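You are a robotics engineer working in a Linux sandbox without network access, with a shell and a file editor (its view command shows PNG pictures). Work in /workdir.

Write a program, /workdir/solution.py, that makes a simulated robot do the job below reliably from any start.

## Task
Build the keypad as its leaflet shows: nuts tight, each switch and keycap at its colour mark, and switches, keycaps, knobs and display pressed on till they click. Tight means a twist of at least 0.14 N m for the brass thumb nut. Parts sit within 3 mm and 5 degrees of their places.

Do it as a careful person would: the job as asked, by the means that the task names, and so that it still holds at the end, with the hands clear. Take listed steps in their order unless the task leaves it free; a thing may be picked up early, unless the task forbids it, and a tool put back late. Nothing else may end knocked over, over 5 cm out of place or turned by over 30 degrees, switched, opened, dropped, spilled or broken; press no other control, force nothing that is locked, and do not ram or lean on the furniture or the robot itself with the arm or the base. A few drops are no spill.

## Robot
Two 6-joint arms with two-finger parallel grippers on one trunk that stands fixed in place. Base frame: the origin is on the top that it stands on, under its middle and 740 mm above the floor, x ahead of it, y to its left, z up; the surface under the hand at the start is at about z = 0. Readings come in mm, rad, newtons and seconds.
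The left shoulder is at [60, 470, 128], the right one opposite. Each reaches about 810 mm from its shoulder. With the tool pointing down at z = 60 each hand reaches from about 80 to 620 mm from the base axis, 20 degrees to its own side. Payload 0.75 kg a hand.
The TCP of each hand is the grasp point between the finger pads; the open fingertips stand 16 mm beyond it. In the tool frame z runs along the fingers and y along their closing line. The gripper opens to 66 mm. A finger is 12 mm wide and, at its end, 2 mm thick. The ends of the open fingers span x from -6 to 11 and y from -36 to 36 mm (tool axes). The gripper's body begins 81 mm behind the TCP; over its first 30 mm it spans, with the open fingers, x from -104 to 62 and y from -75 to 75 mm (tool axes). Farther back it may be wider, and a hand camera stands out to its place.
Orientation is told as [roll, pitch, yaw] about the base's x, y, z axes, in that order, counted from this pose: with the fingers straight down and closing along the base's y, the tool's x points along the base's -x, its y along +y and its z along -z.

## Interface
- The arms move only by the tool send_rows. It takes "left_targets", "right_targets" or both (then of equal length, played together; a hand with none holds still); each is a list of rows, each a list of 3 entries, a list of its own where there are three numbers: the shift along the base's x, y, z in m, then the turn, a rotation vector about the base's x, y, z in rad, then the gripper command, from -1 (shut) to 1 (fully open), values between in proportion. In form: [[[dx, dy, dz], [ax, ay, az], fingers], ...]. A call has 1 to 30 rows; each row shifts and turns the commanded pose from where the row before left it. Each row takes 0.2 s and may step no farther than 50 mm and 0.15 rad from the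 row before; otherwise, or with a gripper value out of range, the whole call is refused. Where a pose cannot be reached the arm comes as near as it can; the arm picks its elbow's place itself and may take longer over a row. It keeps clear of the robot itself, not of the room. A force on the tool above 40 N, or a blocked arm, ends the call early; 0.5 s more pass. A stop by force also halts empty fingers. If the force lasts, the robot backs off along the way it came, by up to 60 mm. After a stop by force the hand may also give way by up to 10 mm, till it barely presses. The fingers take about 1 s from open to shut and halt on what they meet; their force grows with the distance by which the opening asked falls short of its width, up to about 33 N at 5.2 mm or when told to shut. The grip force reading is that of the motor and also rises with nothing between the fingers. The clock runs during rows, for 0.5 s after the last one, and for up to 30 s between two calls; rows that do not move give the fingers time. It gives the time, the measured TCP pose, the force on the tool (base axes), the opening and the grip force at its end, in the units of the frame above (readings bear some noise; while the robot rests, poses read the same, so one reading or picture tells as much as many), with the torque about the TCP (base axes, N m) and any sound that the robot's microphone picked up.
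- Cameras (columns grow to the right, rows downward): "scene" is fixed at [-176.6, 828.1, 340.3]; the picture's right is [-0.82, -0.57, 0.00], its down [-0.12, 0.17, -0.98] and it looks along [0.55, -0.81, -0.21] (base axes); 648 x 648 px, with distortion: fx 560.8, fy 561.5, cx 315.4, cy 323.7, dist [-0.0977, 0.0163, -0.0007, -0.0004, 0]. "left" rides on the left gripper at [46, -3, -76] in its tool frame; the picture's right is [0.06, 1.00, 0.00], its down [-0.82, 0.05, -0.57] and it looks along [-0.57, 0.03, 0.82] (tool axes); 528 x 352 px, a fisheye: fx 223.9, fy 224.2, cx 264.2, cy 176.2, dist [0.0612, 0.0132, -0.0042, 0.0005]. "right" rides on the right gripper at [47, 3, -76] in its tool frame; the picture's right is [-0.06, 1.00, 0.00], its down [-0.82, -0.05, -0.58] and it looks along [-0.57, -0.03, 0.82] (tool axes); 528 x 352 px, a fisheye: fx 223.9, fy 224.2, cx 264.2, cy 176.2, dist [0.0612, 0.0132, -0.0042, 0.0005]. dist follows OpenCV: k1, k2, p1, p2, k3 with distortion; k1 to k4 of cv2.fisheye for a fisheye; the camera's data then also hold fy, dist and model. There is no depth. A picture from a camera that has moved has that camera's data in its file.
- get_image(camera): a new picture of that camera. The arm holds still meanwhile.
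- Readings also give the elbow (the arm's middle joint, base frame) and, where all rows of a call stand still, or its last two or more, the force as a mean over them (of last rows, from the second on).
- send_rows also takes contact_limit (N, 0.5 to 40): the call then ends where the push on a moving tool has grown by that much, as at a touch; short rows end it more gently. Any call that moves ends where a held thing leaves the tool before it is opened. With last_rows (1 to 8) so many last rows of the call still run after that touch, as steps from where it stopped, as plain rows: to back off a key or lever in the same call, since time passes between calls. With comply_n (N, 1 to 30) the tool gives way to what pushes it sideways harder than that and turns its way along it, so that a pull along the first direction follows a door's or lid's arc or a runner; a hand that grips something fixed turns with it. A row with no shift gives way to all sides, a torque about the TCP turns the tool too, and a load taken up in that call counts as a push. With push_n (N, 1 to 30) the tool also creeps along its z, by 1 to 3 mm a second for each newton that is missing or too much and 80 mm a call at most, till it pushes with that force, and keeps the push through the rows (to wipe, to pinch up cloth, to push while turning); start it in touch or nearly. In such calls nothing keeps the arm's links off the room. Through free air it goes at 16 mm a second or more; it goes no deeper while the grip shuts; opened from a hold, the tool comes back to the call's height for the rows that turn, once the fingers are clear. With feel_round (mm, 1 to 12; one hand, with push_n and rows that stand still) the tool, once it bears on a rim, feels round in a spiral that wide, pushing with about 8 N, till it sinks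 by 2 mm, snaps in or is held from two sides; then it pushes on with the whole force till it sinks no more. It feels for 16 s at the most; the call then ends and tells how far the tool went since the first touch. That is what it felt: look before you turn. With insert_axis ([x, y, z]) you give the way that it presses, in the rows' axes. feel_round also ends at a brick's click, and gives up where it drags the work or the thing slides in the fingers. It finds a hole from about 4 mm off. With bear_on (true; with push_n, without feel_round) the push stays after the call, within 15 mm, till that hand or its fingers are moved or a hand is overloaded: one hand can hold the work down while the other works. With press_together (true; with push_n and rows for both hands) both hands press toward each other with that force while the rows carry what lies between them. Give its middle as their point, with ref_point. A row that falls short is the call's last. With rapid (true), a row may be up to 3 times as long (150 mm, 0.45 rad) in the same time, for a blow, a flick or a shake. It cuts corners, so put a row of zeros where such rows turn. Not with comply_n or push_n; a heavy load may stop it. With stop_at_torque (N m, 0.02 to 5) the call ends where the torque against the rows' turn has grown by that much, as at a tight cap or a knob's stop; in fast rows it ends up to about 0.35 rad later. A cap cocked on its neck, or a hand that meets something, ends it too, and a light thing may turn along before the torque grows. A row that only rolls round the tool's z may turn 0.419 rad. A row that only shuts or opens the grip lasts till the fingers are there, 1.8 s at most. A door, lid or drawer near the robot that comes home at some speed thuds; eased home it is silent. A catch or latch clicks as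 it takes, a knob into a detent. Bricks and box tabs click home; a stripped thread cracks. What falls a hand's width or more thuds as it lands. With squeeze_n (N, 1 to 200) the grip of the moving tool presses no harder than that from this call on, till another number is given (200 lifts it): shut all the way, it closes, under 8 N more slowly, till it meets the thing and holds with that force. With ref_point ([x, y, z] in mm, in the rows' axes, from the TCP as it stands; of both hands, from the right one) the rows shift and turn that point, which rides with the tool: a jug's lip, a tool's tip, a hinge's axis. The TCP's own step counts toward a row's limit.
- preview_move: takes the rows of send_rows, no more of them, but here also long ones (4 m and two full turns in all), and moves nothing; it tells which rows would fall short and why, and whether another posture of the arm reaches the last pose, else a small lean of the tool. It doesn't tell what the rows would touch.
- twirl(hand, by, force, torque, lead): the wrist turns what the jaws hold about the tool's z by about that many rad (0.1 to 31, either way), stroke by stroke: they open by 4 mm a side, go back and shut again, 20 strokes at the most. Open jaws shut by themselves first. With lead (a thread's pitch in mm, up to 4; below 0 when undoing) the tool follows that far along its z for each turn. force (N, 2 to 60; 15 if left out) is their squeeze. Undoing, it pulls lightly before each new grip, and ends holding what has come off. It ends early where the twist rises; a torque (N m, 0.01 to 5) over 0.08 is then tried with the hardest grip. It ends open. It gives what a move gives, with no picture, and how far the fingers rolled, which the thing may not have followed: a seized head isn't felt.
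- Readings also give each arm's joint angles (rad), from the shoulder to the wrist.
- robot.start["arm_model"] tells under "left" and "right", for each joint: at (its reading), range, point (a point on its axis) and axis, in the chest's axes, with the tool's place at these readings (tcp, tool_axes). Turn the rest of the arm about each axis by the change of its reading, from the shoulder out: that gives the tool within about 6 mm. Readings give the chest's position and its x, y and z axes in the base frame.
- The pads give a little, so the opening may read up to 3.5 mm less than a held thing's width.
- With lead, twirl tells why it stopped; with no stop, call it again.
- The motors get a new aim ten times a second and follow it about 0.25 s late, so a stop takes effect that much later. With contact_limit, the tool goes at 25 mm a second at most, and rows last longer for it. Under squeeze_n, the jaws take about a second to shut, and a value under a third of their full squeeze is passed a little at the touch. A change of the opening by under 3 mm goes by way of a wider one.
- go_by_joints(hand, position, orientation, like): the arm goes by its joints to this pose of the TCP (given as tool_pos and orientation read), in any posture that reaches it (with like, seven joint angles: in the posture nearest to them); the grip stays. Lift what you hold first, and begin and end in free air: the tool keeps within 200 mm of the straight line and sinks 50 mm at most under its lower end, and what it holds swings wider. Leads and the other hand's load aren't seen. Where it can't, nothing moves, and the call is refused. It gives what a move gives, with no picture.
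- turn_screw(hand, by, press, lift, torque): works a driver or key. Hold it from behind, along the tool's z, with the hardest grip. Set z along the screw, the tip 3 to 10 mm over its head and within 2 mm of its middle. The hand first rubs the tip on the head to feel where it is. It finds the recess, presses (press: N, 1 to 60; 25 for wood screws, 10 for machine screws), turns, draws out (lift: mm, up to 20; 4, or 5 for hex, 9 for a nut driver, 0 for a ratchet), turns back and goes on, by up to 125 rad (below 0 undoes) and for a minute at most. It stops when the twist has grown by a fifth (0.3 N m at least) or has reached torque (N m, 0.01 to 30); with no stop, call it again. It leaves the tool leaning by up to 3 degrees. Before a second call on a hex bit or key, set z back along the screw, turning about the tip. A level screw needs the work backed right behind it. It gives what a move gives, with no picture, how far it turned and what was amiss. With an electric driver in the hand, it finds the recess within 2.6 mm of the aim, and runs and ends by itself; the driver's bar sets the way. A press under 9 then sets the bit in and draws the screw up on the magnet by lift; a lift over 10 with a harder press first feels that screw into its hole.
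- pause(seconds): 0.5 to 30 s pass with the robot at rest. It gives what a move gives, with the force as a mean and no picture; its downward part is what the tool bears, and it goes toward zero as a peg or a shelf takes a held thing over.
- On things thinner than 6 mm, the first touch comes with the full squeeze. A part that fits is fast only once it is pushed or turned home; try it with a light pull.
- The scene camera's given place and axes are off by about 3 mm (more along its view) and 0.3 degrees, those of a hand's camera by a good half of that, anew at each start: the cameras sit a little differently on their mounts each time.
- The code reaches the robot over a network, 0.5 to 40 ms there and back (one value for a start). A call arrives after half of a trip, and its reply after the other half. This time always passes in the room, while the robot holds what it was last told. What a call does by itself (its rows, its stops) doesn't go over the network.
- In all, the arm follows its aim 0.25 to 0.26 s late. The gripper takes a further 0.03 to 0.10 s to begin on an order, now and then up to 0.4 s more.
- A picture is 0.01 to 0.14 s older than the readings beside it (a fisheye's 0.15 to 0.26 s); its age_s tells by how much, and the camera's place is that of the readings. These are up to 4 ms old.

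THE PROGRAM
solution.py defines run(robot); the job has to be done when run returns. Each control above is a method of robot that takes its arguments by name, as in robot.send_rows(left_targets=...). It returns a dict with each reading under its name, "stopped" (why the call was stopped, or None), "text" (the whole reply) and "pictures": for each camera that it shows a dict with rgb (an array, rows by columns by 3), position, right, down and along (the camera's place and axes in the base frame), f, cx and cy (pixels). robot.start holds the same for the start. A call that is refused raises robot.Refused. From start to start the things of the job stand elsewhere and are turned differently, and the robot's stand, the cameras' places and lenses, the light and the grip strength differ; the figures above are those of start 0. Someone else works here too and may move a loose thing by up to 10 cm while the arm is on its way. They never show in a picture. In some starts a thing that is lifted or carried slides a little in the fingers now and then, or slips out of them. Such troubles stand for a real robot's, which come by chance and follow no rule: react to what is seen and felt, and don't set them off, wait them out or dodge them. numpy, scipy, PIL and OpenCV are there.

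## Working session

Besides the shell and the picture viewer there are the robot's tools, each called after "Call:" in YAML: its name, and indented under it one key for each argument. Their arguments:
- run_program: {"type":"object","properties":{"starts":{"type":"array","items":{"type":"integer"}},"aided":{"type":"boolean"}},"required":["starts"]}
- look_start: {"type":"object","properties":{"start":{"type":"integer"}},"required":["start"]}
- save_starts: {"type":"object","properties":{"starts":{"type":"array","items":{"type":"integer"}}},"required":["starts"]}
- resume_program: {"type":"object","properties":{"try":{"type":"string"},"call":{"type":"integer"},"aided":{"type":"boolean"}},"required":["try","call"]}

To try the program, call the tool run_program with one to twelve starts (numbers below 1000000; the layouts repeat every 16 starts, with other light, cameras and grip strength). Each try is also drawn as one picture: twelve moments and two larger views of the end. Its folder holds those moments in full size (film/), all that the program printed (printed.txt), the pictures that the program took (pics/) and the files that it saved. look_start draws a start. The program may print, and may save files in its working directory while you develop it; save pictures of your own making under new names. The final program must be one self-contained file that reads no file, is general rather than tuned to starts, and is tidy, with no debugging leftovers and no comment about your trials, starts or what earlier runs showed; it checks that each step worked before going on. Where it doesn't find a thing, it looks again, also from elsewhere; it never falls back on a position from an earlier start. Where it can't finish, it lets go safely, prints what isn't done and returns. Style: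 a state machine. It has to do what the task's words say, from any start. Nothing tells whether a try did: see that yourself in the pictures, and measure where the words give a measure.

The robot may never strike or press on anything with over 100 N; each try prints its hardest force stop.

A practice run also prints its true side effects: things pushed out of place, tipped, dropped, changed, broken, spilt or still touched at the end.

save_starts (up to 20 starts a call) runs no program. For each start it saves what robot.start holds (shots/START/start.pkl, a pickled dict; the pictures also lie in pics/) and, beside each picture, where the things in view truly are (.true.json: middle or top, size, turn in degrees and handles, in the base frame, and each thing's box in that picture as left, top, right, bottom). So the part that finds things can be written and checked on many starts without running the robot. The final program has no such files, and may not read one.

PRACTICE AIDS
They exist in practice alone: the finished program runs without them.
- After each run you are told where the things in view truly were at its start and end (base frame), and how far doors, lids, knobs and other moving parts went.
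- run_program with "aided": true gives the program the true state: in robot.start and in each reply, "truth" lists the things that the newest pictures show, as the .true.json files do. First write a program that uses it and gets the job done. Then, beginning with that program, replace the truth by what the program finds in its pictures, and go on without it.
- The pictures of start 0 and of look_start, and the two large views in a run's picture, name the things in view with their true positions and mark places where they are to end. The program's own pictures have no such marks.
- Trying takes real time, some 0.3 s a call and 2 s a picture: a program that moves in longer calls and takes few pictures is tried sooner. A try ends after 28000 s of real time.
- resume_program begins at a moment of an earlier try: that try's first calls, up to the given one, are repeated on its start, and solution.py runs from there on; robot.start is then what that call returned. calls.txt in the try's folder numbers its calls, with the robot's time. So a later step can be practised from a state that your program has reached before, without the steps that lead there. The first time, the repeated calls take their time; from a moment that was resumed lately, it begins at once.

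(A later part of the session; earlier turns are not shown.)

```bash
cd /workdir; cat src/f_find.py src/m_arm.py src/n_survey.py
```

```text
# ---------------------------------------------------------------- finding the small parts

# Each part is (kind, paint), in the leaflet's order.
PARTS = ([("nut", "brass")] * 2 + [(kind, colour) for kind in ("switch", "cap") for colour in COLOURS]
         + [("display", "purple")] + [("knob", "grey")] * 2)
PAINT_HUES = {"red": 3, "brown": 20, "brass": 40, "yellow": 43, "green": 127, "blue": 220, "purple": 263}
FAINT_EDGE = 2.5
# The feet of the robot's pole and arms, as middle and radius.
FEET = [((0, 0), 65), ((60, -470), 100), ((60, 470), 100)]


def find_mat(views):
    """The corners of the grey mat."""
    grid = ground_grid((60, -520), (510, 520), MAT_TOP, 4.0)
    rgb, weights = seen_from_above(views, [view.rgb for view in views], grid)
    grey = (np.ptp(rgb, axis=2) < 0.2 * rgb.max(axis=2)) & (rgb.max(axis=2) > 90) & (weights > 0)
    grey = cv2.morphologyEx(grey.astype(np.uint8), cv2.MORPH_OPEN, np.ones((9, 9), np.uint8))
    _, labels, stats, _ = cv2.connectedComponentsWithStats(grey)
    large = (grey > 0) & (stats[labels, cv2.CC_STAT_AREA] > 1000)
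    return cv2.boxPoints(cv2.minAreaRect(grid[large][:, :2].astype(np.float32)))


def inside(corners, point):
    """How far a point lies inside a polygon; below 0 outside."""
    return cv2.pointPolygonTest(np.array(corners[:, :2], np.float32), (float(point[0]), float(point[1])), True)


def floors_at(view, at):
    """The heights on which a small part may rest here, by the colour of the ground around it."""
    pixels = view.project(np.vstack([at + circle(diameter, 0) for diameter in (38, 48)]))
    colours = sample(view.rgb, pixels)[view.shows(pixels)]
    grey = np.mean(np.r_[colours[:, 0] - colours[:, 2] < 0.15 * colours.max(axis=1), 0.5])
    return [MAT_TOP] if grey > 0.8 else [0.0] if grey < 0.2 else [MAT_TOP, 0.0]


def strangeness(view):
    """How much each pixel differs from the ground around it."""
    total = cv2.blur(np.dstack([view.rgb, np.ones_like(view.free)]) * view.free[..., None], (41, 41))
    filled = np.where(view.free[..., None] > 0, view.rgb, total[..., :3] / (total[..., 3:] + 1e-6))
    width = int(55 * view.focal[0] / view.camera[2, 3]) | 1
    ground = cv2.medianBlur(np.clip(filled * 0.8, 0, 255).astype(np.uint8), min(width, 151)) / np.float32(0.8)
    return misfit(view.rgb - shaded(ground, view.rgb)).astype(np.float32)


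def blobs(views, region):
    """The places where something small and round stands out from the ground, and how clearly."""
    cell, width = 1.5, 8 / 1.5
    grid = ground_grid(region[0], region[1], 12, cell)
    image = cv2.GaussianBlur(seen_from_above(views, [strangeness(view) for view in views], grid)[0], (0, 0), width)
    xx, yy, xy = (cv2.Sobel(image, cv2.CV_32F, *order) / 4 for order in ((2, 0), (0, 2), (1, 1)))
    roundness = (-(xx + yy) / 2 - np.hypot((xx - yy) / 2, xy)) * width ** 2
    peaks = (roundness == cv2.dilate(roundness, np.ones((21, 21), np.uint8))) & (roundness > 0.1)
    return [(at, clearness) for at, clearness in zip(grid[peaks], roundness[peaks])
            if all(np.linalg.norm(at[:2] - middle) > radius + 12 for middle, radius in FEET)]


def clear_views(views, at, count):
    """The nearest views that show all of a small part here."""
    ring = at + circle(26, 0)
    usable = [view for view in views if near_camera(view, at, 1.3) and view.shows(view.project(ring)).mean() > 0.85]
    return sorted(usable, key=lambda view: np.linalg.norm(view.camera[:3, 3] - at))[:count]


def edge_field(rgb):
    """For each pixel the direction of its edge, as a doubled angle; 1 long where the edge is clear."""
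    image = cv2.GaussianBlur(rgb.astype(np.float32) @ CONTRAST.T, (0, 0), 0.6)
    across, down = cv2.Sobel(image, -1, 1, 0) / 8, cv2.Sobel(image, -1, 0, 1) / 8
    field = np.dstack([np.sum(across ** 2 - down ** 2, axis=2), np.sum(2 * across * down, axis=2)])
    return field / (np.sum(across ** 2 + down ** 2, axis=2, keepdims=True) + np.float32(FAINT_EDGE ** 2))


class Matcher:
    """Compares the edges of a drawn part with those of a picture, up to some mm around a point."""

    def __init__(self, view, at, shape, around):
        radius = np.linalg.norm(shape.size) / 2
        self.view, self.at, self.shape = view, at, shape
        self.small, large = Patch(view, at, radius), Patch(view, at, radius + around)
        self.field = edge_field(large.rgb) * cv2.erode(large.free, np.ones((5, 5), np.uint8))[..., None]
        self.power = np.sum(self.field ** 2, axis=2)

    def match(self, frame):
        """How alike the edges are at best, from 0 to 1, and the pose shifted sideways to that place."""
        drawn = self.small.paint(self.shape, frame, self.shape.inks, np.float32((100, 100, 160)))
        template = edge_field(drawn)
        covered = cv2.dilate((drawn[..., 2] < 130).astype(np.float32), np.ones((3, 3), np.uint8))
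        power = cv2.matchTemplate(self.power, covered, cv2.TM_CCORR) + np.sum(template ** 2)
        scores = 2 * cv2.matchTemplate(self.field, template, cv2.TM_CCORR) / power
        _, score, _, pixel = cv2.minMaxLoc(scores)
        pixel = self.view.project(self.at) + pixel - (len(scores) - 1) / 2
        return score, pose(self.view.on_plane(self.view.rays(pixel), self.at[2]) - self.at) @ frame


def paint_of(patches, kind, frame):
    """The paint, among those of this kind of part, that its colour comes nearest to; None if it is like none."""
    shape, totals = SHAPES[kind], np.full((2, 4), 1e-6)
    for patch in patches:
        cover = patch.cover(shape, frame)[..., 1:]
        for material in (BODY, BLACK):
            weights = cover[..., shape.materials[1:] == material].sum(axis=2) ** 4 * patch.free
            totals[material] += np.r_[np.tensordot(weights, patch.rgb), weights.sum()]
    body, black = (totals[:, :3] / totals[:, 3:]).astype(np.float32)
    if body.max() < 45 or kind == "switch" and black.max() > 0.8 * body.max():
        return None
    hue, saturation, _ = cv2.cvtColor(body.reshape(1, 1, 3), cv2.COLOR_RGB2HSV).ravel()
    paints = [paint for other, paint in PARTS if other == kind]
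    if saturation < (0.1 if shape.mirrors else 0.24):
        return next((paint for paint in paints if paint not in PAINT_HUES), None)
    apart = {paint: abs(wrap(hue - PAINT_HUES[paint], 360)) for paint in paints if paint in PAINT_HUES}
    return min((paint for paint in apart if apart[paint] < 35), key=apart.get, default=None)


def patches_of(views, kind, frame):
    shape = SHAPES[kind]
    return [Patch(view, apply(frame, shape.middle), np.linalg.norm(shape.size) / 2 + 7) for view in views]


def likeness(views, kind, frame):
    """How well a part in this pose matches the edges in the pictures."""
    shape = SHAPES[kind]
    return float(np.mean([Matcher(view, apply(frame, shape.middle), shape, 0).match(frame)[0] for view in views]))


def guesses(view, at, kind, floor, tilts, around):
    """For each tilt, how alike the best match is and its pose; the best first."""
    shape, found = SHAPES[kind], []
    for tilt in np.radians(tilts):
        period = 2 * np.pi if tilt % np.pi else shape.period
        frames = [shape.resting(at, floor, yaw, tilt) for yaw in np.arange(0, period - 0.01, np.pi / 12).tolist() or [0]]
        middle = view.on_plane(view.rays(view.project(at)), apply(frames[0], shape.middle)[2])
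        matcher = Matcher(view, middle, shape, around)
        found.append(max((matcher.match(pose(np.r_[(middle - at)[:2], 0]) @ frame) for frame in frames), key=first))
    return sorted(found, key=first, reverse=True)


def upright_parts(view, at, around):
    """For each part that may stand here: how alike it is, and its pose."""
    fits, floor = {}, np.mean(floors_at(view, at))
    for kind, shape in SHAPES.items():
        score, frame = guesses(view, at, kind, floor, (0,), around + 6 * (kind == "display"))[0]
        patches = patches_of([view], kind, frame)
        paint = score > 0.4 and paint_of(patches, kind, frame)
        if paint:
            frame = fit_shape(patches, (kind, paint), frame, (2, 2, 0, 0, 0, 0.15 * bool(shape.period)), (1, 0))
            fits[kind, paint] = max(score, likeness([view], kind, frame)) + 0.1 * (paint in ("grey", "white")), frame
    return fits


def lying_parts(views, at, kind):
    """The same for one kind of part in any way that it can lie or lean, from two pictures."""
    fits, floor = {}, np.mean(floors_at(views[0], at))
    seeds = [seed for view in views for seed in guesses(view, at, kind, floor, SHAPES[kind].rests, 12)[:3]]
    for _, frame in seeds:
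        patches = patches_of(views, kind, frame)
        paint = paint_of(patches, kind, frame)
        if paint:
            spreads = (4, 4, 4, 0.25, 0.25, 0.25 * bool(SHAPES[kind].period or tilt_of(frame)))
            frame = fit_shape(patches, (kind, paint), frame, spreads, (2, 2, 1, 1, 0, 0))
            pale = paint in ("grey", "white") and tilt_of(frame) < 1
            part, fit = (kind, paint_of(patches, kind, frame)), (likeness(views, kind, frame) + 0.1 * pale, frame)
            fits[part] = max(fit, fits.get(part, fit), key=first)
    return fits


class Sighting:
    """Something small that stands out from the ground, with the parts that it is like."""

    def __init__(self, at, clearness, fits):
        self.at, self.clearness, self.fits = at, clearness, fits
        self.ruled_out = set()

    def rating(self, part):
        """How likely this is the part. What is like no part may still be one that lies on its side."""
        own = self.fits.get(part, (0,))[0]
        rival = max([score for other, (score, _) in self.fits.items() if other != part], default=0)
        same_paint = any(paint == part[1] for _, paint in self.fits)
        odd = 0.3 * min(self.clearness, 0.6) + 0.2 * same_paint + 0.2
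        return max(own, odd) - 2 * max(rival - max(own, 0.75), 0)


def find_sightings(views, footprints, region=BENCH):
    """The small things that lie outside the footprints of the large ones."""
    sightings = []
    for at, clearness in blobs(views, region):
        if all(inside(ring, at) < -6 for ring in footprints) and clear_views(views, at, 1):
            options = [upright_parts(view, at, 8) for view in clear_views(views, at, 2)]
            fits = max(options, key=lambda option: max(map(first, option.values()), default=0))
            sightings.append(Sighting(at, clearness, fits))
    return sightings


# ---------------------------------------------------------------- moving an arm

FULL_OPENING = 66.0
TRAVEL_HEIGHT = 95.0
STIFFNESS = np.array([400.0, 400.0, 180.0, 60.0, 60.0, 10.0])     # of the joints, in N m for each rad
UP = np.array([0, 0, 1.0])
GRIPPER_BODY = np.array([(x, sign * y, -81) for x, y in ((-104, 25), (-25, 75), (25, 75), (62, 25)) for sign in (1, -1)])
SIDE_WALL, LEAFLETS = 615.0, 575.0      # the y and the x that the hand's body has to stay within


class Trouble(Exception):
    """A step did not work out."""


def raised(frame, by):
    return pose(by * UP) @ frame


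def reach_of(side, points):
    """How far points lie from a shoulder, seen from above."""
    return np.linalg.norm(np.asarray(points)[..., :2] - SHOULDERS[side][:2], axis=-1)


def line(start, goal, pace):
    """Poses along the straight way from start to goal, pace mm apart at most."""
    step = step_to(start, goal)
    count = int(np.ceil(max(np.linalg.norm(step[:3]) / pace, np.linalg.norm(step[3:]) / 0.12, 1)))
    return [nudged(start, step * k / count) for k in range(1, count + 1)]


def grip_pose(at, yaw=0.0, lean=0.0):
    """The tool pose that has the middle of the fingertips at this point, leaning about their closing line."""
    return hand_down(at, yaw) @ pose(turn=(0, lean, 0)) @ pose((-FINGER_MIDDLE, 0, -FINGERTIP))


def strain(side, tool):
    """How near a tool pose comes to the arm's limits and to the room: 0 when easy, above 1 when not to be used."""
    joints = joints_for(side, tool)
    if joints is None:
        return 100.0
    body = apply(tool, GRIPPER_BODY)
    span = np.linalg.norm(apply(tool, (0, 0, -WRIST_TO_TCP)) - SHOULDERS[side])
    elbow = abs(SHOULDERS[side][1] + 300 * np.sin(joints[1]) * np.sin(joints[0]))
    to_feet = min(np.linalg.norm(body[:, :2] - middle, axis=1).min() - radius for middle, radius in FEET)
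    room = np.array([(598 - span) / 45, (2.95 - abs(joints[5])) / 0.6, (2.15 - joints[4]) / 0.2, (3.0 - joints[2]) / 0.3,
                     (SIDE_WALL - 15 - elbow) / 40, (SIDE_WALL - np.abs(body[:, 1]).max()) / 30,
                     (body[:, 2].min() - 28) / 15, (to_feet + 15) / 30, (LEAFLETS - body[:, 0].max()) / 50])
    return float(np.sum(np.maximum(1 - room, 0) ** 2))


class Arm:
    """One arm with its camera. Goals are true poses; the calibration turns them into commands."""

    def __init__(self, robot, side):
        self.robot, self.side = robot, side
        self.calibration = Calibration(side)
        self.gains = (1, 1, 1)
        self.reply = robot.start
        self.aim = self.read_pose()
        self.lag = np.zeros(6)      # how far the joints stay behind their aim at the end of a descent
        self.gap = FULL_OPENING
        self.sounds = ""

    def reading(self, name):
        return np.array(self.reply[f"{self.side}_{name}"])

    def read_pose(self):
        frame = hand_down(self.reading("tool_pos"))
        frame[:3, :3] = Rotation.from_euler("xyz", self.reading("orientation")).as_matrix() @ frame[:3, :3]
        return frame

    def true_pose(self):
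        return self.calibration.to_true(self.read_pose())

    def to_read(self, goal):
        read = self.calibration.to_read(goal)
        if read is None:
            raise Trouble(f"the {self.side} arm does not reach there")
        return read

    def look(self):
        picture = self.robot.get_image(camera=self.side)["pictures"][self.side]
        return View(picture, self.calibration, float(self.reading("opening")), self.gains)

    def follow(self, aims, **options):
        """Sends one row for each commanded pose. Returns why the arm stopped early, if it did."""
        fingers = float(np.clip(2 * self.gap / FULL_OPENING - 1, -1, 1))
        for first in range(0, len(aims), 30):
            batch = aims[first:first + 30]
            steps = [step_to(a, b) for a, b in zip([self.aim] + batch, batch)]
            rows = [[(step[:3] / 1000).tolist(), step[3:].tolist(), fingers] for step in steps]
            self.reply = self.robot.send_rows(**{f"{self.side}_targets": rows}, **options)
            self.sounds += "".join(row for row in self.reply["text"].splitlines() if row.startswith("heard"))
            if self.reply["stopped"]:
                self.aim = self.read_pose()
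                return self.reply["stopped"]
            self.aim = batch[-1]
        return None

    def take_command(self):
        """Makes the commanded pose a known one again; the hand has to be in free air."""
        aim = raised(self.read_pose(), 10)
        orientation = Rotation.from_matrix((aim @ hand_down((0, 0, 0)))[:3, :3]).as_euler("xyz")
        self.reply = self.robot.go_by_joints(hand=self.side, position=aim[:3, 3].tolist(),
                                             orientation=orientation.tolist(),
                                             like=self.reading("joint angles").tolist())
        self.aim = aim

    def move(self, aims):
        stopped = self.follow(aims)
        if stopped:
            raise Trouble(f"the {self.side} arm was stopped on its way: {stopped}")

    def shift(self, step, pace=20.0, rest=0, **options):
        """Shifts (and turns) the commanded pose in a straight line."""
        aims = line(self.aim, nudged(self.aim, np.r_[step, np.zeros(6 - len(step))]), pace)
        return self.follow(aims + aims[-1:] * rest, **options)

    def arc(self, start, goal, pace):
        """Commanded poses along an arc about the shoulder, with the wrist turning within its range."""
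        shoulder = SHOULDERS[self.side]
        ends = [joints_for(self.side, frame) for frame in (start, goal)]
        if any(joints is None for joints in ends):
            return line(start, goal, pace)
        spin = (ends[1][0] - ends[0][0]) - (ends[1][5] - ends[0][5])
        lean = turn_of(level((0, 0, 0), -spin) @ goal @ inverse(start))
        polar = [np.array([np.hypot(*p[:2]), np.arctan2(p[1], p[0]), p[2]])
                 for p in (start[:3, 3] - shoulder, goal[:3, 3] - shoulder)]
        change = polar[1] - polar[0]
        length = np.linalg.norm(change * (1, max(polar[0][0], polar[1][0]), 1))
        count = int(np.ceil(max(length / pace, (abs(spin) + np.linalg.norm(lean)) / 0.14, 1)))
        aims = []
        for share in np.arange(1, count + 1) / count:
            radius, bearing, height = polar[0] + share * change
            frame = level((0, 0, 0), share * spin) @ pose(turn=share * lean) @ start
            frame[:3, 3] = shoulder + (radius * np.cos(bearing), radius * np.sin(bearing), height)
            aims.append(frame)
        return aims

    def way_to(self, aim, over, pace):
        """Commanded poses that lead up to the height over, across, and down to the aim."""
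        first, last = (raised(frame, max(over - frame[2, 3], 0)) for frame in (self.aim, aim))
        rise = line(self.aim, first, 25) if first[2, 3] > self.aim[2, 3] + 1 else []
        sink = line(last, aim, 25) if last[2, 3] > aim[2, 3] + 1 else [aim]
        return rise + self.arc(first, last, pace) + sink

    def go(self, goal, over=0.0, pace=40.0):
        """Moves to about this pose, crossing at the height over or higher."""
        self.move(self.way_to(self.to_read(goal), over, pace))

    def land(self, goal, tolerance=0.5, over=0.0, pace=40.0, rise=32.0, attempts=4):
        """Comes down onto this pose, and again until it is within tolerance. Returns the step that is left.

        Coming from a leaning, turned pose above, all joints take up their friction the same way each time."""
        read = self.to_read(goal)
        outward = unit(np.r_[read[:2, 3] - SHOULDERS[self.side][:2], 0])
        for attempt in range(attempts):
            aim = nudged(read, self.lag)
            above = nudged(aim, np.r_[rise * UP, 0.05 * outward + 0.03 * UP])
            way = line(self.aim, above, 20) if attempt else self.way_to(above, over, pace)
            self.move(way + [above] * 2 + line(above, raised(aim, 11), 7) + line(raised(aim, 11), aim, 3) + [aim])
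            miss = step_to(self.read_pose(), read)
            self.lag = self.lag + miss * (0.6 if attempt else 1)
            if np.linalg.norm(miss * (1, 1, 0.25, 30, 30, 60)) < tolerance * (1 + attempt / 4):
                break
        return miss

    def arrive(self, goal, over=TRAVEL_HEIGHT, pace=40.0):
        """Comes down onto a pose in free air at a new place, and learns the joints' lag there."""
        self.lag = np.zeros(6)
        self.land(goal, over=over, pace=pace, attempts=1)

    def sink_to(self, height, beyond=3.0):
        """Lowers the tool to this true height, aiming at most beyond mm deeper. Returns how far above it stays."""
        left = self.true_pose()[2, 3] - height
        room = left + beyond
        while left > 0.5 and room > 0.3:
            step = min(max(left - 0.7, 0.8), room)
            self.shift(-step * UP, pace=3.0, rest=1)
            room, left = room - step, self.true_pose()[2, 3] - height
        return left

    def set_gap(self, gap, squeeze=200):
        self.gap = gap
        self.follow([self.aim] * 2, squeeze_n=squeeze)

    def holds(self, width, tolerance=2.0):
        return self.gap == 0 and abs(self.reading("opening") - width) < tolerance

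    def roll(self, by, step=0.41, **options):
        """Turns the tool about its own axis. Returns why it stopped early, if it did."""
        count = int(np.ceil(abs(by) / step))
        aims = [self.aim @ level((0, 0, 0), by * k / count) for k in range(1, count + 1)]
        return self.follow(aims + aims[-1:], **options)

    def push(self):
        return float(self.reading("contact_force")[2])

    def bearing_down(self, aim, force):
        """The commanded pose that presses straight down with this force where aim just touches."""
        joints = joints_for(self.side, aim)
        tool, axes, places = chain(self.side, joints)
        torques = np.cross(axes, tool[:3, 3] - places) @ (-force * UP) / 1000
        return chain(self.side, joints + torques / STIFFNESS)[0]

    def feel_down(self, depth, force=3.0):
        """Lowers the tool until it bears on something, by this depth at most. Returns whether it does."""
        free, top = self.push(), self.read_pose()[2, 3]
        clearance = self.aim[2, 3] - top
        while top - self.read_pose()[2, 3] < depth:
            self.shift(-2.5 * UP, rest=2)
            lost = clearance - (self.aim[2, 3] - self.read_pose()[2, 3])
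            if self.push() - free > force and lost > 1 or lost > 8:
                return True
        return False


# ---------------------------------------------------------------- looking over the bench

# Where each hand looks from, as x, y, z and yaw.
SURVEYS = {
    "left": [(400, 290, 150, 0), (290, 290, 150, 0), (300, 290, 90, 1.57), (380, 250, 90, 0.3), (400, 130, 150, 0),
             (330, 250, 100, -1.57), (330, 100, 150, -1.57), (280, 20, 130, -1.57), (200, 120, 150, -1.57),
             (250, 280, 100, -2.9), (250, 100, 130, -0.5), (300, 400, 150, 0)],
    "right": [(330, -430, 150, 0), (400, -300, 150, 0), (400, -150, 150, 0), (300, -30, 150, 0.6),
              (330, -60, 130, 1.57), (230, -60, 150, 1.57), (230, -170, 150, 1.57), (230, -300, 150, 1.57),
              (260, -420, 150, 1.57), (250, -330, 100, 2.9), (200, -170, 100, 2.9), (300, -250, 80, 1.57),
              (320, -220, 80, 0), (330, -300, 80, -1.57), (200, -250, 150, -1.57), (260, -480, 150, -1.57)]}
# The height at which each hand sees things of a strong colour, and how unsure that is.
COLOUR_HEIGHTS = {
    "left": {"pink": (22, 1), "orange": (25, 2), "green": (16, 8)},
    "right": {"red": (13, 3), "yellow": (13, 2), "green": (13, 3), "blue": (13, 3), "orange": (25, 2), "purple": (12, 3)}}


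def look_from(arm, stops):
    """Takes a picture from each stop, with the fingers open."""
    arm.gap, views = FULL_OPENING, []
    for *at, yaw in stops:
        arm.go(hand_down(at, yaw), over=75)
        views.append(arm.look())
    return views


def calibrate(arm):
    """Looks over the arm's side of the bench and fits the calibration to the pictures, which it returns."""
    arm.take_command()
    views = look_from(arm, SURVEYS[arm.side])
    fit_mount(arm.calibration, views)
    arm.gains = white_balance(views)
    for view in views:
        view.refresh(arm.gains)
    align_views(arm.calibration, views, COLOUR_HEIGHTS[arm.side])
    for view in views:
        view.refresh(arm.gains)
    return views


def viewpoints(arm, at, height=35.0):
    """Tool poses for a close look at this point, the easiest first."""
    options = [(grip_pose(at + height * UP, yaw, lean), lean) for yaw in np.arange(12) * np.pi / 6 for lean in (0, 0.25, 0.5)]
    costs = [strain(arm.side, tool) + lean + 0.01 * np.linalg.norm(turn_of(tool @ inverse(arm.aim))) for tool, lean in options]
    return [options[index][0] for index in np.argsort(costs) if costs[index] < 1.5]
```

```bash
cd /workdir; cat tmp/harness.py tmp/dev.py tmp/exp.py; cat runs/024_start2/solution.py
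```

```text
# dev harness: exec'd inside solution.py during development
exec(open('/workdir/tmp/dev.py').read())
import re,traceback
LOG=open('log.txt','w')
def log(*a): print(*a,file=LOG,flush=True)
def start_no(): return int(os.getcwd().split('start')[-1].split('_')[0])
def text(r): return ' '.join(l for l in r['text'].split('\n') if not re.match(r'(left_|right_|chest|time:|stops so far|hardest press|(left|right) joints allow)',l)).strip()[:200]
def ps(F): return '%s %s'%(F[:3,3].round(1),np.degrees(Rotation.from_matrix(F[:3,:3]).as_euler('xyz')).round(1))
class Spy:
    def __init__(s,robot): s.r=robot;s.start=robot.start;s.n=0;s.truth={};s.Refused=robot.Refused;s.last=None;s.time=0;s.tag=''
    def __getattr__(s,name):
        f=getattr(s.r,name)
        def call(**k):
            r=f(**k);s.n+=1;s.last=r;s.time=r.get('time',s.time)
            for t in r.get('truth') or []: s.truth[t['name']]=t
            if name!='get_image' and text(r): log('  #%d'%s.n,name,{a:b for a,b in k.items() if a.startswith('stop')} or '','|',text(r))
            return r
        return call
def _look(a):
    r=a.robot.get_image(camera=a.side);p=r['pictures'][a.side]
    d=dict(h=a.side,pic=p,tag=a.robot.tag,op=float(a.reading('opening')),truth=r.get('truth'),cal=a.calibration.values.copy(),mount=a.calibration.mount,gains=a.gains,blur=a.calibration.blur)
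    os.makedirs('rec',exist_ok=True);pickle.dump(d,open('rec/%04d.pkl'%a.robot.n,'wb'))
    v=View(p,a.calibration,float(a.reading('opening')),a.gains);v.n=a.robot.n;return v
Arm.look=_look
import glob,pickle,sys,time,os
import numpy as np
np.set_printoptions(precision=2,suppress=True,linewidth=200)
for _f in sorted(glob.glob('/workdir/src/[a-y]_*.py')): exec(compile(open(_f).read(),_f,'exec'))
def survey_data(st):
    f=glob.glob(f'/workdir/runs/01[12]_start{st}/data.pkl')[0];return pickle.load(open(f,'rb'))
def survey_views(st,h):
    D=survey_data(st);c=Calibration(h)
    V=[View(d['pic'],c,d['r'][h+'_opening']) for d in D['data'] if d['h']==h]
    op=[v for v in V if v.opening>60];fit_mount(c,op);g=white_balance(op)
    for v in V: v.refresh(g)
    T={}
    for t in D['start']['truth']+sum([d['truth'] for d in D['data']],[]):
        n=t['name']
        if 'nut' in n: n+=str(int(t['centre'][1])//20)
        T.setdefault(n,t)
    return c,V,g,T
def show(ims,cols,f='/workdir/tmp/a.png',rgb=True):
    ims=[np.clip(i,0,255).astype(np.uint8) for i in ims];ims=[i if i.ndim==3 else np.dstack([i]*3) for i in ims]
    H=max(i.shape[0] for i in ims)+2;W=max(i.shape[1] for i in ims)+2
    ims=[cv2.copyMakeBorder(i,0,H-i.shape[0],0,W-i.shape[1],0) for i in ims]
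    while len(ims)%cols: ims.append(np.zeros_like(ims[0]))
    cv2.imwrite(f,np.vstack([np.hstack(ims[i:i+cols]) for i in range(0,len(ims),cols)])[...,::-1])
def label(im,t,c=(255,255,0),at=(2,11)):
    im=np.ascontiguousarray(np.clip(im,0,255).astype(np.uint8));cv2.putText(im,str(t),at,0,.4,c,1);return im
HH={'left':{'pink':(22,.5),'orange':(22,2),'green':(16,8)},'right':{'red':(13,3),'yellow':(13,2),'green':(13,3),'blue':(13,3),'orange':(22,2),'purple':(12,3)}}
def mosaic(V,lo,hi,z,step=1.0):
    G=ground_grid(lo,hi,z,step);S=[]
    for v in V:
        uv=v.project(G);im=sample(v.rgb,uv);im[~(v.shows(uv)&near_camera(v,G))]=np.nan;S.append(im)
    import warnings
    with warnings.catch_warnings():
        warnings.simplefilter('ignore');return np.nan_to_num(np.nanmean(S,0))
def rec_views(run):
    out=[]
    for d in pickle.load(open(glob.glob(f'/workdir/runs/{run}/rec.pkl')[0],'rb')):
        c=Calibration(d['h']);c.values=d['cal'];c.mount=d['mount'];c.blur=d.get('blur',.8);v=View(d['pic'],c,d['op'],d['gains']);v.tag=d['tag'];v.truth={t['name']:t for t in d['truth'] or []};out.append(v)
    return out
def crop(v,at,r=32,s=5):
    c=v.project(np.array(at,float));g=np.stack(np.meshgrid(np.arange(-r,r,1/s),np.arange(-r,r,1/s)),-1)
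    return cv2.remap(v.rgb,(c-g).astype(np.float32),None,cv2.INTER_CUBIC)
def cal_views(st,h,f='cal1.pkl'):
    c,V,g,T=survey_views(st,h);c.values=pickle.load(open('/workdir/tmp/'+f,'rb'))[st,h];V=[v for v in V if v.opening>60]
    for v in V:v.refresh(g)
    return c,V,g,T
def recs(run):
    out={}
    for f in sorted(glob.glob(f'/workdir/runs/{run}/rec/*.pkl')):
        d=pickle.load(open(f,'rb'));c=Calibration(d['h']);c.values=d['cal'];c.mount=d['mount'];c.blur=d['blur'];v=View(d['pic'],c,d['op'],d['gains']);v.tag=d['tag'];v.truth={t['name']:t for t in d['truth'] or []};v.n=int(f[-8:-4]);out[v.n]=v
    return out
def flip(v,s=1): return label(cv2.resize(v.rgb[::-1,::-1],None,fx=s,fy=s,interpolation=cv2.INTER_CUBIC),f'{v.n} {v.tag}')
def overlay(v,items,s=2,im=None):
    "items: (points in world, colour)"
    im=np.clip(cv2.resize(v.rgb,None,fx=s,fy=s,interpolation=cv2.INTER_CUBIC),0,255).astype(np.uint8).copy()
    for p,c in items:
        for q in (v.project(p)+.5)*s-.5:
            if np.all(abs(q)<5000): cv2.circle(im,(int(q[0]*8),int(q[1]*8)),8,c,-1,shift=3)
    return label(im[::-1,::-1],f'{getattr(v,"n","")} {getattr(v,"tag","")}')
def board_pts(v,B,F): return apply(F,measure_outlines(v,B,F,2)[0])
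def looks(st):
    "close looks of run 025: list of (at,[views],truth)"
    V=recs(f'025_start{st}');B=pickle.load(open(f'/workdir/runs/025_start{st}/B.pkl','rb'));out=[]
    for i,at in enumerate(B):
        vs=[v for v in V.values() if v.tag in((i,0),(i,1))]
        if not vs or at[0]<10 or np.hypot(at[0]-60,at[1]+470)<112: continue
        p=vs[0].project(at);T=pickle.load(open(f'/workdir/runs/025_start{st}/rec/%04d.pkl'%vs[0].n,'rb'))['truth']
        near=[t for t in T if ('key ' in t['name'] or 'keycap' in t['name'] or 'nut' in t['name']) and np.linalg.norm(np.array(t['centre'][:2])-at[:2])<24]
        out.append((at,vs,min(near,key=lambda t:np.linalg.norm(np.array(t['centre'][:2])-at[:2])) if near else None))
    return out
def run_survey(run,h='right'):
    V=[v for v in recs(run).values() if v.tag=='survey' and v.calibration.side==h];d=pickle.load(open(f'/workdir/runs/{run}/cal_{h}.pkl','rb'));T={}
    for v in V:
        c=v.calibration;c.values,c.mount,c.blur=d['cal'],d['mount'],d['blur'];v.refresh(d['gains']);T.update(v.truth)
    return V,T
# experiment helpers: exec'd inside solution.py during development
exec(open('/workdir/tmp/dev.py').read())
LOG=open('log.txt','w');REC=[]
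def log(*a): print(*a,file=LOG,flush=True)
def start_no(): return int(os.getcwd().split('start')[-1].split('_')[0])
class Spy:
    "logs the calls; keeps the truth"
    def __init__(s,robot,n=0): s.r=robot;s.start=robot.start;s.n=n;s.truth={};s.Refused=robot.Refused;s.verbose=False
    def __getattr__(s,name):
        f=getattr(s.r,name)
        def call(**k):
            r=f(**k);s.n+=1
            for t in r.get('truth') or []: s.truth[t['name']]=t
            if name!='get_image' and text(r).strip(): log('  #%d'%s.n,name,{a:b for a,b in k.items() if 'targets' not in a},'|',text(r))
            return r
        return call
def text(r):
    import re
    return ' '.join(l for l in r['text'].split('\n') if not re.match(r'(left_|right_|chest|time:|stops so far|hardest press|(left|right) joints allow)',l))[:400]
def calibrated(robot,st=None):
    st=start_no() if st is None else st;A={};cal=pickle.load(open('/workdir/tmp/cal1.pkl','rb'))
    for h in('left','right'):
        a=Arm(robot,h);c,V,g,T=cal_views(st%16,h);a.calibration=c;a.gains=g;a.views=V;A[h]=a;a.take_command()
    return A['left'],A['right']
def snap(a,tag=''):
    r=a.robot.get_image(camera=a.side);p=r['pictures'][a.side]
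    d=dict(h=a.side,pic=p,tag=tag,op=float(a.reading('opening')),truth=r.get('truth'),cal=a.calibration.values.copy(),mount=a.calibration.mount,gains=a.gains,blur=a.calibration.blur)
    os.makedirs('rec',exist_ok=True);pickle.dump(d,open('rec/%04d.pkl'%a.robot.n,'wb'))
    return View(p,a.calibration,float(a.reading('opening')),a.gains)
def state(a,tag=''):
    t=a.true_pose();log('#%d'%a.robot.n,tag,'t=%.1f'%a.reply['time'],'true',t[:3,3],'aim-read',step_to(a.read_pose(),a.aim)*[1,1,1,1e3,1e3,1e3],'F',a.reading('contact_force'),'op',a.reading('opening'),a.reading('finger_force'),a.reply['stopped'] or '')
def ps(F): return '%s %s'%(F[:3,3],np.degrees(Rotation.from_matrix(F[:3,:3]).as_euler('xyz')))
def tr(robot,name):
    t=robot.truth.get(name);return t and (name,t['centre'],t['yaw'],t['tilt'],t['foot_top_z'])
def aimed(at,yaw,pitch,dist):
    "tool pose that looks at 'at' from pitch (>0: fingers lean forward), camera 'dist' away, target 15deg off the tool axis"
    R=level((0,0,0),yaw)@pose(turn=(0,-pitch,0))@hand_down((0,0,0))
    p=np.array([46,0,-76])+dist*np.array([-np.sin(.3),0,np.cos(.3)])
    R[:3,3]=np.array(at)-R[:3,:3]@p;return R
def keep(robot,arms,**k):
    pickle.dump(dict(n=robot.n,arms={a.side:dict(aim=a.aim,lag=a.lag,gap=a.gap,reply={x:y for x,y in a.reply.items() if x!='pictures'},cal=a.calibration.values) for a in arms},**k),open('keep%d.pkl'%robot.n,'wb'));log('KEPT',robot.n)
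def restore(robot,arms,f):
    D=pickle.load(open('/workdir/runs/'+f,'rb'));robot.n=D['n']
    for a in arms:
        d=D['arms'][a.side];a.aim,a.lag,a.gap,a.reply=d['aim'],d['lag'],d['gap'],d['reply'];a.calibration.values=d['cal']
    return D
def grip_pose(at,yaw):
    "fingertips' middle at this point"
    return hand_down(at,yaw)@pose((-FINGER_MIDDLE,0,-FINGERTIP))
LEVEL=[5,5,2,.003,.003,.05]
N={'case':'keypad case','circuit board':'keypad circuit board','switch plate':'switch plate','damper':'damper frame'}
def fit_small(views,part,f,spreads,margins,prior=None):
    S=SHAPES[part[0]];m=apply(f,S.middle);return fit_shape([Patch(v,m,np.linalg.norm(S.size)/2+10) for v in views],part,f,spreads,margins,prior)
def j6(a,T): 
    j=joints_for(a.side,T);return 9 if j is None else j[5]
def pick(R,part,at,floor,yaw,tip,width,period=np.pi/2,dx=0,k0=0):
    S=SHAPES[part[0]];f=S.resting(np.array(at,float),floor,np.radians(yaw));w=1 if S.period else 0
    k=min(k0+np.arange(0,6.2,period),key=lambda k:abs(j6(R,f@grip_pose((0,0,tip),k))));G=grip_pose((0,0,tip),k)@pose((dx,0,0))
    R.gap=width+16;R.arrive(raised(f@G,45),over=75);v1=snap(R,'look')
    f=fit_small([v1],part,f,[8,8,0,0,0,.3*w],(6,6,5,3,2,1,0));log('look',part,ps(f))
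    R.land(raised(f@G,S.height+2-tip),1.5);v2=snap(R,'pre')
    f=fit_small([v1,v2],part,f,[3,3,3,0,0,.2*w],(2,1,0,0));log('pre',ps(f))
    R.land(raised(f@G,3),.8);R.sink_to((f@G)[2,3]);R.set_gap(0);state(R,'shut');held=inverse(R.true_pose())@f
    R.shift((0,0,40));v=snap(R,'held');H=fit_small([v],part,v.tool@held,[2,2,1.5,.05,.05,.1*w],(2,1,1,0,0,0));log('held',ps(inverse(v.tool@held)@H),'in tool',ps(inverse(v.tool)@H))
    return inverse(v.tool)@H
def exp_case(robot,L):
    sc,F=search_board(L.views,CASE,8,np.array([(60,-250),(560,250)]));F,q=follow_outlines(L.views,CASE,F,LEVEL)
    y0=yaw_of(F);y1=np.radians(-28);y1=y0+wrap(y1-y0,np.pi);goal=level((300,-20,8),y1)
    k=min((0,np.pi),key=lambda k:max(abs(j6(L,hand_down(f[:3,3]+(0,0,30),yaw_of(f)+k))) for f in (F,goal)))
    G=grip_pose((0,32,10.8),k)
    L.arrive(raised(F@G,60));v=snap(L,'case');F,q=follow_outlines([v],CASE,F,[5,5,3,.03,.03,.05]);log('case',ps(F),q)
    L.gap=24;L.land(raised(F@G,8),1.5);log(L.feel_down(14),ps(inverse(F@G)@L.true_pose()));state(L);L.shift((0,0,3));L.set_gap(0);state(L);L.shift((0,0,35),6);state(L)
    L.move(line(L.aim,raised(L.to_read(goal@G),32),15));L.shift((0,0,-35),5,rest=1);L.set_gap(24);L.shift((0,0,60));v=snap(L,'after')
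    F,q=follow_outlines([v],CASE,goal,LEVEL,(16,12,8,6,4,3,2,2));F[2,3]=8;return F
def exp_boards(robot,L,F):
    placed=[]
    for B in BOARDS:
        sc,P=search_board(L.views,B,20,np.array([(60,100),(560,450)]));P,q=follow_outlines(L.views,B,P,LEVEL)
        if B is DAMPER and np.sin(yaw_of(P))>0: P=P@level((0,0,0),np.pi)
        seat=F@pose(B.seat)
        G,k=min([(grip_pose((-32*np.cos(k),0,-1.5),k),k) for k in (0,np.pi)],key=lambda o:reach_of('left',(seat@o[0])[:3,3]))
        L.gap=66;L.go(raised(seat@G@pose((40,0,0)),42),over=70);v=snap(L,'case')
        F,q=follow_outlines([v],stack(placed),F,LEVEL);F=level(F[:3,3],yaw_of(F));seat=F@pose(B.seat)
        L.arrive(raised(P@G@pose((40,0,0)),40),over=80);v=snap(L,'board');P,q=follow_outlines([v],B,P,LEVEL);P=level(P[:3,3],yaw_of(P))
        L.gap=min(66,B.size[1]+14);L.land(raised(P@G,8),1.5);L.sink_to((P@G)[2,3]);L.set_gap(0);held=inverse(L.true_pose())@P
        L.arrive(raised(seat@inverse(held),35),over=80,pace=30);v=snap(L,'held')
        H,q=follow_outlines([v],B,v.tool@held,[2,2,2,.03,.03,.02],(6,4,3,2,2));held=inverse(v.tool)@H
        m=L.land(raised(seat@inverse(held),STUD_TOP-B.seat[2]+2.5),.5)
        v=snap(L,'hover');H,q=follow_outlines([v],B,v.tool@held,[1,1,1,.01,.01,.01],(3,2,2));log('hover',B.name,q,ps(inverse(seat)@H))
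        log('sink',L.sink_to((seat@inverse(held))[2,3]+(9.5 if B is CIRCUIT else 3)));state(L)
        v=snap(L,'down');H,q=follow_outlines([v],B,v.tool@held,[1,1,1,.05,.05,.01],(6,4,3,2,2));log('down',q,ps(inverse(seat)@H))
        L.set_gap(min(66,B.size[1]+8));L.shift((0,0,40));placed.append(B);v=snap(L,'after');log('after',tr(robot,N[B.name]),tr(robot,N['case']))
    L.gap=66;L.go(hand_down((300,330,150)),over=100)
    return F
def exp_stack(R,F):
    K=stack(BOARDS);V=[]
    for x,k in ((-50,0),(50,np.pi)):
        R.go(F@grip_pose((x,-10,70),k),over=110);V.append(snap(R,'stack'))
    sc,F=search_board(V,K,8,np.array([F[:2,3]-160,F[:2,3]+160]));log('search',sc,ps(F))
    for v in V: log(ps(follow_outlines([v],K,F,[5,5,5,.03,.03,.05])[0]))
    F,q=follow_outlines(V,K,F,[5,5,5,.01,.01,.05]);log('case',ps(F),q);return F
def truths(robot,*keys): log('  truth',[(t['name'][:9],t['centre'],t['yaw'],t['tilt'],t['foot_top_z']) for t in pickle.load(open('rec/%04d.pkl'%robot.n,'rb'))['truth'] if any(k in t['name'] for k in keys)])
FLIP=np.diag([-1,1,-1,1.])
def hover(R,part,held,F,site,h=6,blocks=(),off=(0,0)):
    "site: pose of the part at first contact, in the case frame"
    S=SHAPES[part[0]];K=stack(BOARDS,blocks);want=0 if site[0,3]>0 else np.pi
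    if S.period: site=min((site@level((0,0,0),k) for k in np.arange(0,6.2,S.period)),key=lambda s:abs(wrap(yaw_of(s@inverse(held)@FLIP)-want)))
    else: at=held[:3,3];held=FLIP.copy();held[:3,3]=at;site=site@level((0,0,0),want)
    goal=lambda h: raised(F@pose((*off,0))@site@inverse(held),h)
    R.arrive(goal(25),over=80);v=snap(R,'over');v.blank(apply(v.tool@held,S.corners));F,q=follow_outlines([v],K,F,[3,3,3,.005,.005,.02],(8,6,4,3,2,2));log('case',ps(F),q)
    m=R.land(goal(h),.7);state(R,'hover');v=snap(R,'hover');v.blank(apply(v.tool@held,S.corners));F,q=follow_outlines([v],K,F,[3,3,3,.005,.005,.02],(4,3,2,2));e=inverse(F@site)@v.tool@held;log('case',ps(F),q,'part',ps(e))
    if np.linalg.norm(step_to(v.tool,goal(h))[:2])>.8 or e[2,3]<0: m=R.land(goal(h),.7);state(R,'hover2')
    return F,site,held
def roll(R,by,step=.41,rest=0,down=0,**o):
    n=int(np.ceil(abs(by)/step));A=[raised(R.aim@pose(turn=(0,0,by*k/n)),-down*k/n) for k in range(1,n+1)]
    return R.follow(A+A[-1:]*rest,**o)
exec(open('/workdir/tmp/exp.py').read())
import traceback
def run(robot):
    robot=Spy(robot);L,R=calibrated(robot);st=start_no();T=survey_views(st,'right')[3]
    F=exp_boards(robot,L,exp_case(robot,L));F=exp_stack(R,F);keep(robot,(L,R),F=F)
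    def where(tag): log('  ',tag,'#%d'%robot.n,'j6 %.2f'%j6(R,R.read_pose()),'at',(inverse(F@site)@R.true_pose()@held)[:3,3].round(1),'Fz',R.push(),'T',R.reading('torque')[2],'op',R.reading('opening'),(R.reply['stopped'] or '')[11:50])
    def tn():
        snap(R);t=pickle.load(open('rec/%04d.pkl'%robot.n,'rb'))['truth'];c=[x for x in t if 'case' in x['name']][0];n=min((x for x in t if 'nut' in x['name']),key=lambda x:np.linalg.norm(x['centre'][:2]-(F@site)[:2,3]))
        log('     case',c['centre'][:2],c['yaw'],'nut',n['yaw']-c['yaw'],n['foot_top_z'][0])
    def holding(): return 16.5<R.reading('opening')<21
    def regrip(dx,a=-1):
        nonlocal F
        R.set_gap(32);R.shift((0,0,45));R.take_command()
        G=F@pose((x,STUD_Y,19.5));k=yaw_of(G);G=min((level(G[:3,3],y)@grip_pose((0,0,0),0)@pose((3.5-dx,0,0)) for y in np.arange(0,6.28,.1)),key=lambda g:abs(j6(R,g)-a))
        R.arrive(raised(G,30),over=0);v=snap(R);F,q=follow_outlines([v],stack(BOARDS),F,[5,5,3,.005,.005,.04],(12,8,6,4,3,2,2))
        G[:3,3]=(F@pose((x,STUD_Y,19.5))@level((0,0,0),yaw_of(G@FLIP)-yaw_of(F))@grip_pose((0,0,0),0)@pose((3.5-dx,0,0)))[:3,3]
        R.land(raised(G,3),.8);R.sink_to(G[2,3]);R.set_gap(0,squeeze_n=200);where('regrip %.2f'%q)
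    for x,t in zip(STUD_X,[t for n,t in T.items() if 'nut' in n]):
        part=('nut','brass',0);R.follow([R.aim],squeeze_n=200)
        held=pick(R,part,np.array(t['centre'][:2])-(4,1),8,0,2.5,19.6,period=.3,dx=2.5)
        if not holding(): R.gap=40;continue
        F,site,held=hover(R,part,held,F,pose((x,STUD_Y,STUD_TOP)))
        R.feel_down(10);where('down');home=R.read_pose()[:3,3]-(0,0,2.5);ok=False
        for i in range(12):
            R.set_gap(0,squeeze_n=15)
            if not holding(): break
            by=2.5-j6(R,R.aim);s=roll(R,by,rest=1,stop_at_torque=.1)
            if s: ok=True;break
            R.set_gap(28);R.shift(np.clip(.4*(home-R.read_pose()[:3,3]),-2,2));roll(R,-4.7)
        where('end %d'%i);tn()
        if ok:
            dx=3.5 if x<0 else 0
            for tq,step in ((-.1,.05),(.15,.05),(.2,.05),(.25,.05),(-.15,.05),(.3,.1),(.4,.1),(.6,.2),(-.2,.05),(-.3,.05)):
                regrip(dx)
                if not holding(): break
                roll(R,.6*np.sign(tq),step,stop_at_torque=abs(tq));where('tq %.2f'%tq);tn()
        R.set_gap(30);R.shift((0,0,60));R.take_command()
        F=exp_stack(R,F)
```

```bash
cd /workdir; ls runs/025_start16 runs/025_start16/film | head -40; cat runs/025_start16/solution.py; cat tmp/u2.py; ls runs/018_start2; cat runs/018_start2/solution.py
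```

```text
runs/025_start16:
B.pkl
cal_right.pkl
calls.txt
film
film.png
log.txt
pics
printed.txt
rec
solution.py

runs/025_start16/film:
00_0s.png
01_12s.png
02_27s.png
03_51s.png
04_64s.png
05_75s.png
06_86s.png
07_98s.png
08_114s.png
09_136s.png
10_154s.png
11_163s.png
exec(open('/workdir/tmp/harness.py').read())
def run(robot):
    robot=Spy(robot);R=Arm(robot,'right');robot.tag='survey';V=calibrate(R)
    pickle.dump(dict(cal=R.calibration.values,mount=R.calibration.mount,blur=R.calibration.blur,gains=R.gains),open('cal_right.pkl','wb'))
    sc,F=search_board(V,CASE,8,np.array([(60,-250),(560,250)]));F,q=follow_outlines(V,CASE,F,[5,5,2,.003,.003,.05])
    B=[at for at in blobs(V,np.array([(-20,-600),(500,-20)])) if inside(apply(F,square(244,70)),at)<-6][:22]
    B.sort(key=lambda at:np.arctan2(at[1]+470,at[0]-60));pickle.dump(B,open('B.pkl','wb'));log('cpu',time.process_time())
    for i,at in enumerate(B):
        P=viewpoints(R,at)
        if not P: log(i,at,'no viewpoint');continue
        Q=[p for p in P if np.linalg.norm(apply(p,(46,0,-76))-apply(P[0],(46,0,-76)))>60][:1]
        for k,p in enumerate(P[:1]+Q):
            robot.tag=(i,k)
            try:
                R.go(p,over=70);R.look();log(i,k,at.round(),'strain %.2f'%strain('right',p),ps(p@hand_down((0,0,0))),'miss',step_to(R.true_pose(),p)[:3].round(1),R.reading('contact_force'))
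            except Trouble as e: log(i,k,at,e);R.shift((0,0,40));R.take_command()
    R.go(hand_down((260,-480,150),-1.57),over=100)
exec(open('/workdir/tmp/dev.py').read())
LEVEL=[5,5,2,.003,.003,.05]
for st in map(int,sys.argv[1:]):
    if st<16: c,V,g,T=cal_views(st,'right')
    else: V,T=run_survey(f'025_start{st}')
    sc,F=search_board(V,CASE,8,np.array([(60,-250),(560,250)]));F,q=follow_outlines(V,CASE,F,LEVEL);t1=time.time()
    S=find_sightings(V,[apply(F,square(244,70))],np.array([(10,-580),(500,-10)]));t2=time.time()
    out=[]
    for part in dict.fromkeys(PARTS):
        R=sorted(S,key=lambda s:-s.rating(part));k=PARTS.count(part)
        name={'switch':'%s key switch','cap':'%s keycap'}.get(part[0]);tt=T.get(name%part[1]) if name else None
        rank=[i for i,s in enumerate(R) if np.linalg.norm(s.at[:2]-tt['centre'][:2])<26] if tt else [0]
        if not rank or rank[0]>0 or R[k-1].rating(part)<.7 or R[k-1].rating(part)-R[k].rating(part)<.05 and part[0]!='display': out.append('%s %s rank%s '%(*part,rank[:1])+' '.join('%.2f@%d,%d'%(s.rating(part),*s.at[:2]) for s in R[:k+1])+(' tilt%d'%tt['tilt'] if tt and tt['tilt'] else ''))
    print(st,'n',len(S),'%.0fs'%(t2-t1),' | '.join(out))
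    pickle.dump((F,[(s.at,s.clearness,s.fits) for s in S]),open(f'/workdir/tmp/S{st}.pkl','wb'))
calls.txt
film
film.png
keep83.pkl
log.txt
pics
printed.txt
rec
solution.py
exec(open('/workdir/tmp/exp.py').read())
import traceback
def run(robot):
    robot=Spy(robot);L,R=calibrated(robot);st=start_no();T=survey_views(st,'right')[3]
    F=exp_boards(robot,L,exp_case(robot,L));F=exp_stack(R,F);keep(robot,(L,R),F=F)
    def where(site,held): log('   at',ps(inverse(F@site)@R.true_pose()@held))
    for x,t in zip(STUD_X,[t for n,t in T.items() if 'nut' in n]):
        robot.verbose=False;part=('nut','brass',0)
        held=pick(R,part,np.array(t['centre'][:2])-(4,1),8,0,4,19.6,period=.3,dx=3.5)
        F,site,held=hover(R,part,held,F,pose((x,STUD_Y,STUD_TOP)))
        robot.verbose=True
        for i in range(3):
            R.shift((0,0,-3),3,rest=1);state(R,'down');where(site,held)
        snap(R,'down');truths(robot,'nut','case')
        for i in range(4):
            R.reply=robot.twirl(hand='right',by=6.3 if i<2 else 15,force=15,torque=.16,lead=.8);state(R,'twirled');where(site,held);snap(R,'twirled');truths(robot,'nut','case')
        R.aim=R.read_pose();R.gap=30;R.shift((0,0,40));snap(R,'up');state(R)
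    for kind,tip,w,z in (('switch',6.5,15,16.6),('cap',3,17,26.6)):
      for n,c in enumerate(('red','blue','green')):
        try:
            robot.verbose=False;part=(kind,c,0);t=[t for k,t in T.items() if c in k and kind in k][0]
            if t['tilt']>5: continue
            held=pick(R,part,np.array(t['centre'][:2])-(4,1),t['foot_top_z'][0],t['yaw'],tip,w)
            F,site,held=hover(R,part,held,F,pose((KEY_X[c],STUD_Y,z)))
            robot.verbose=True
            if n==0:
                for i in range(10):
                    R.shift((0,0,-4),2,rest=2);state(R,'down');where(site,held)
                    if 'click' in R.reply['text']: break
            else:
                for i in range(2): R.shift((0,0,-4),2,rest=2);state(R,'down');where(site,held)
                if n==1: R.follow([R.aim]*30,push_n=15)
                else: R.follow([R.aim]*10,push_n=15,feel_round=3)
                state(R,'pushed');where(site,held)
            snap(R,'pressed');truths(robot,c,'case')
            R.aim=R.read_pose();R.set_gap(w+8);R.shift((0,0,40));snap(R,'up');truths(robot,c,'case')
        except Exception: log(traceback.format_exc())
```

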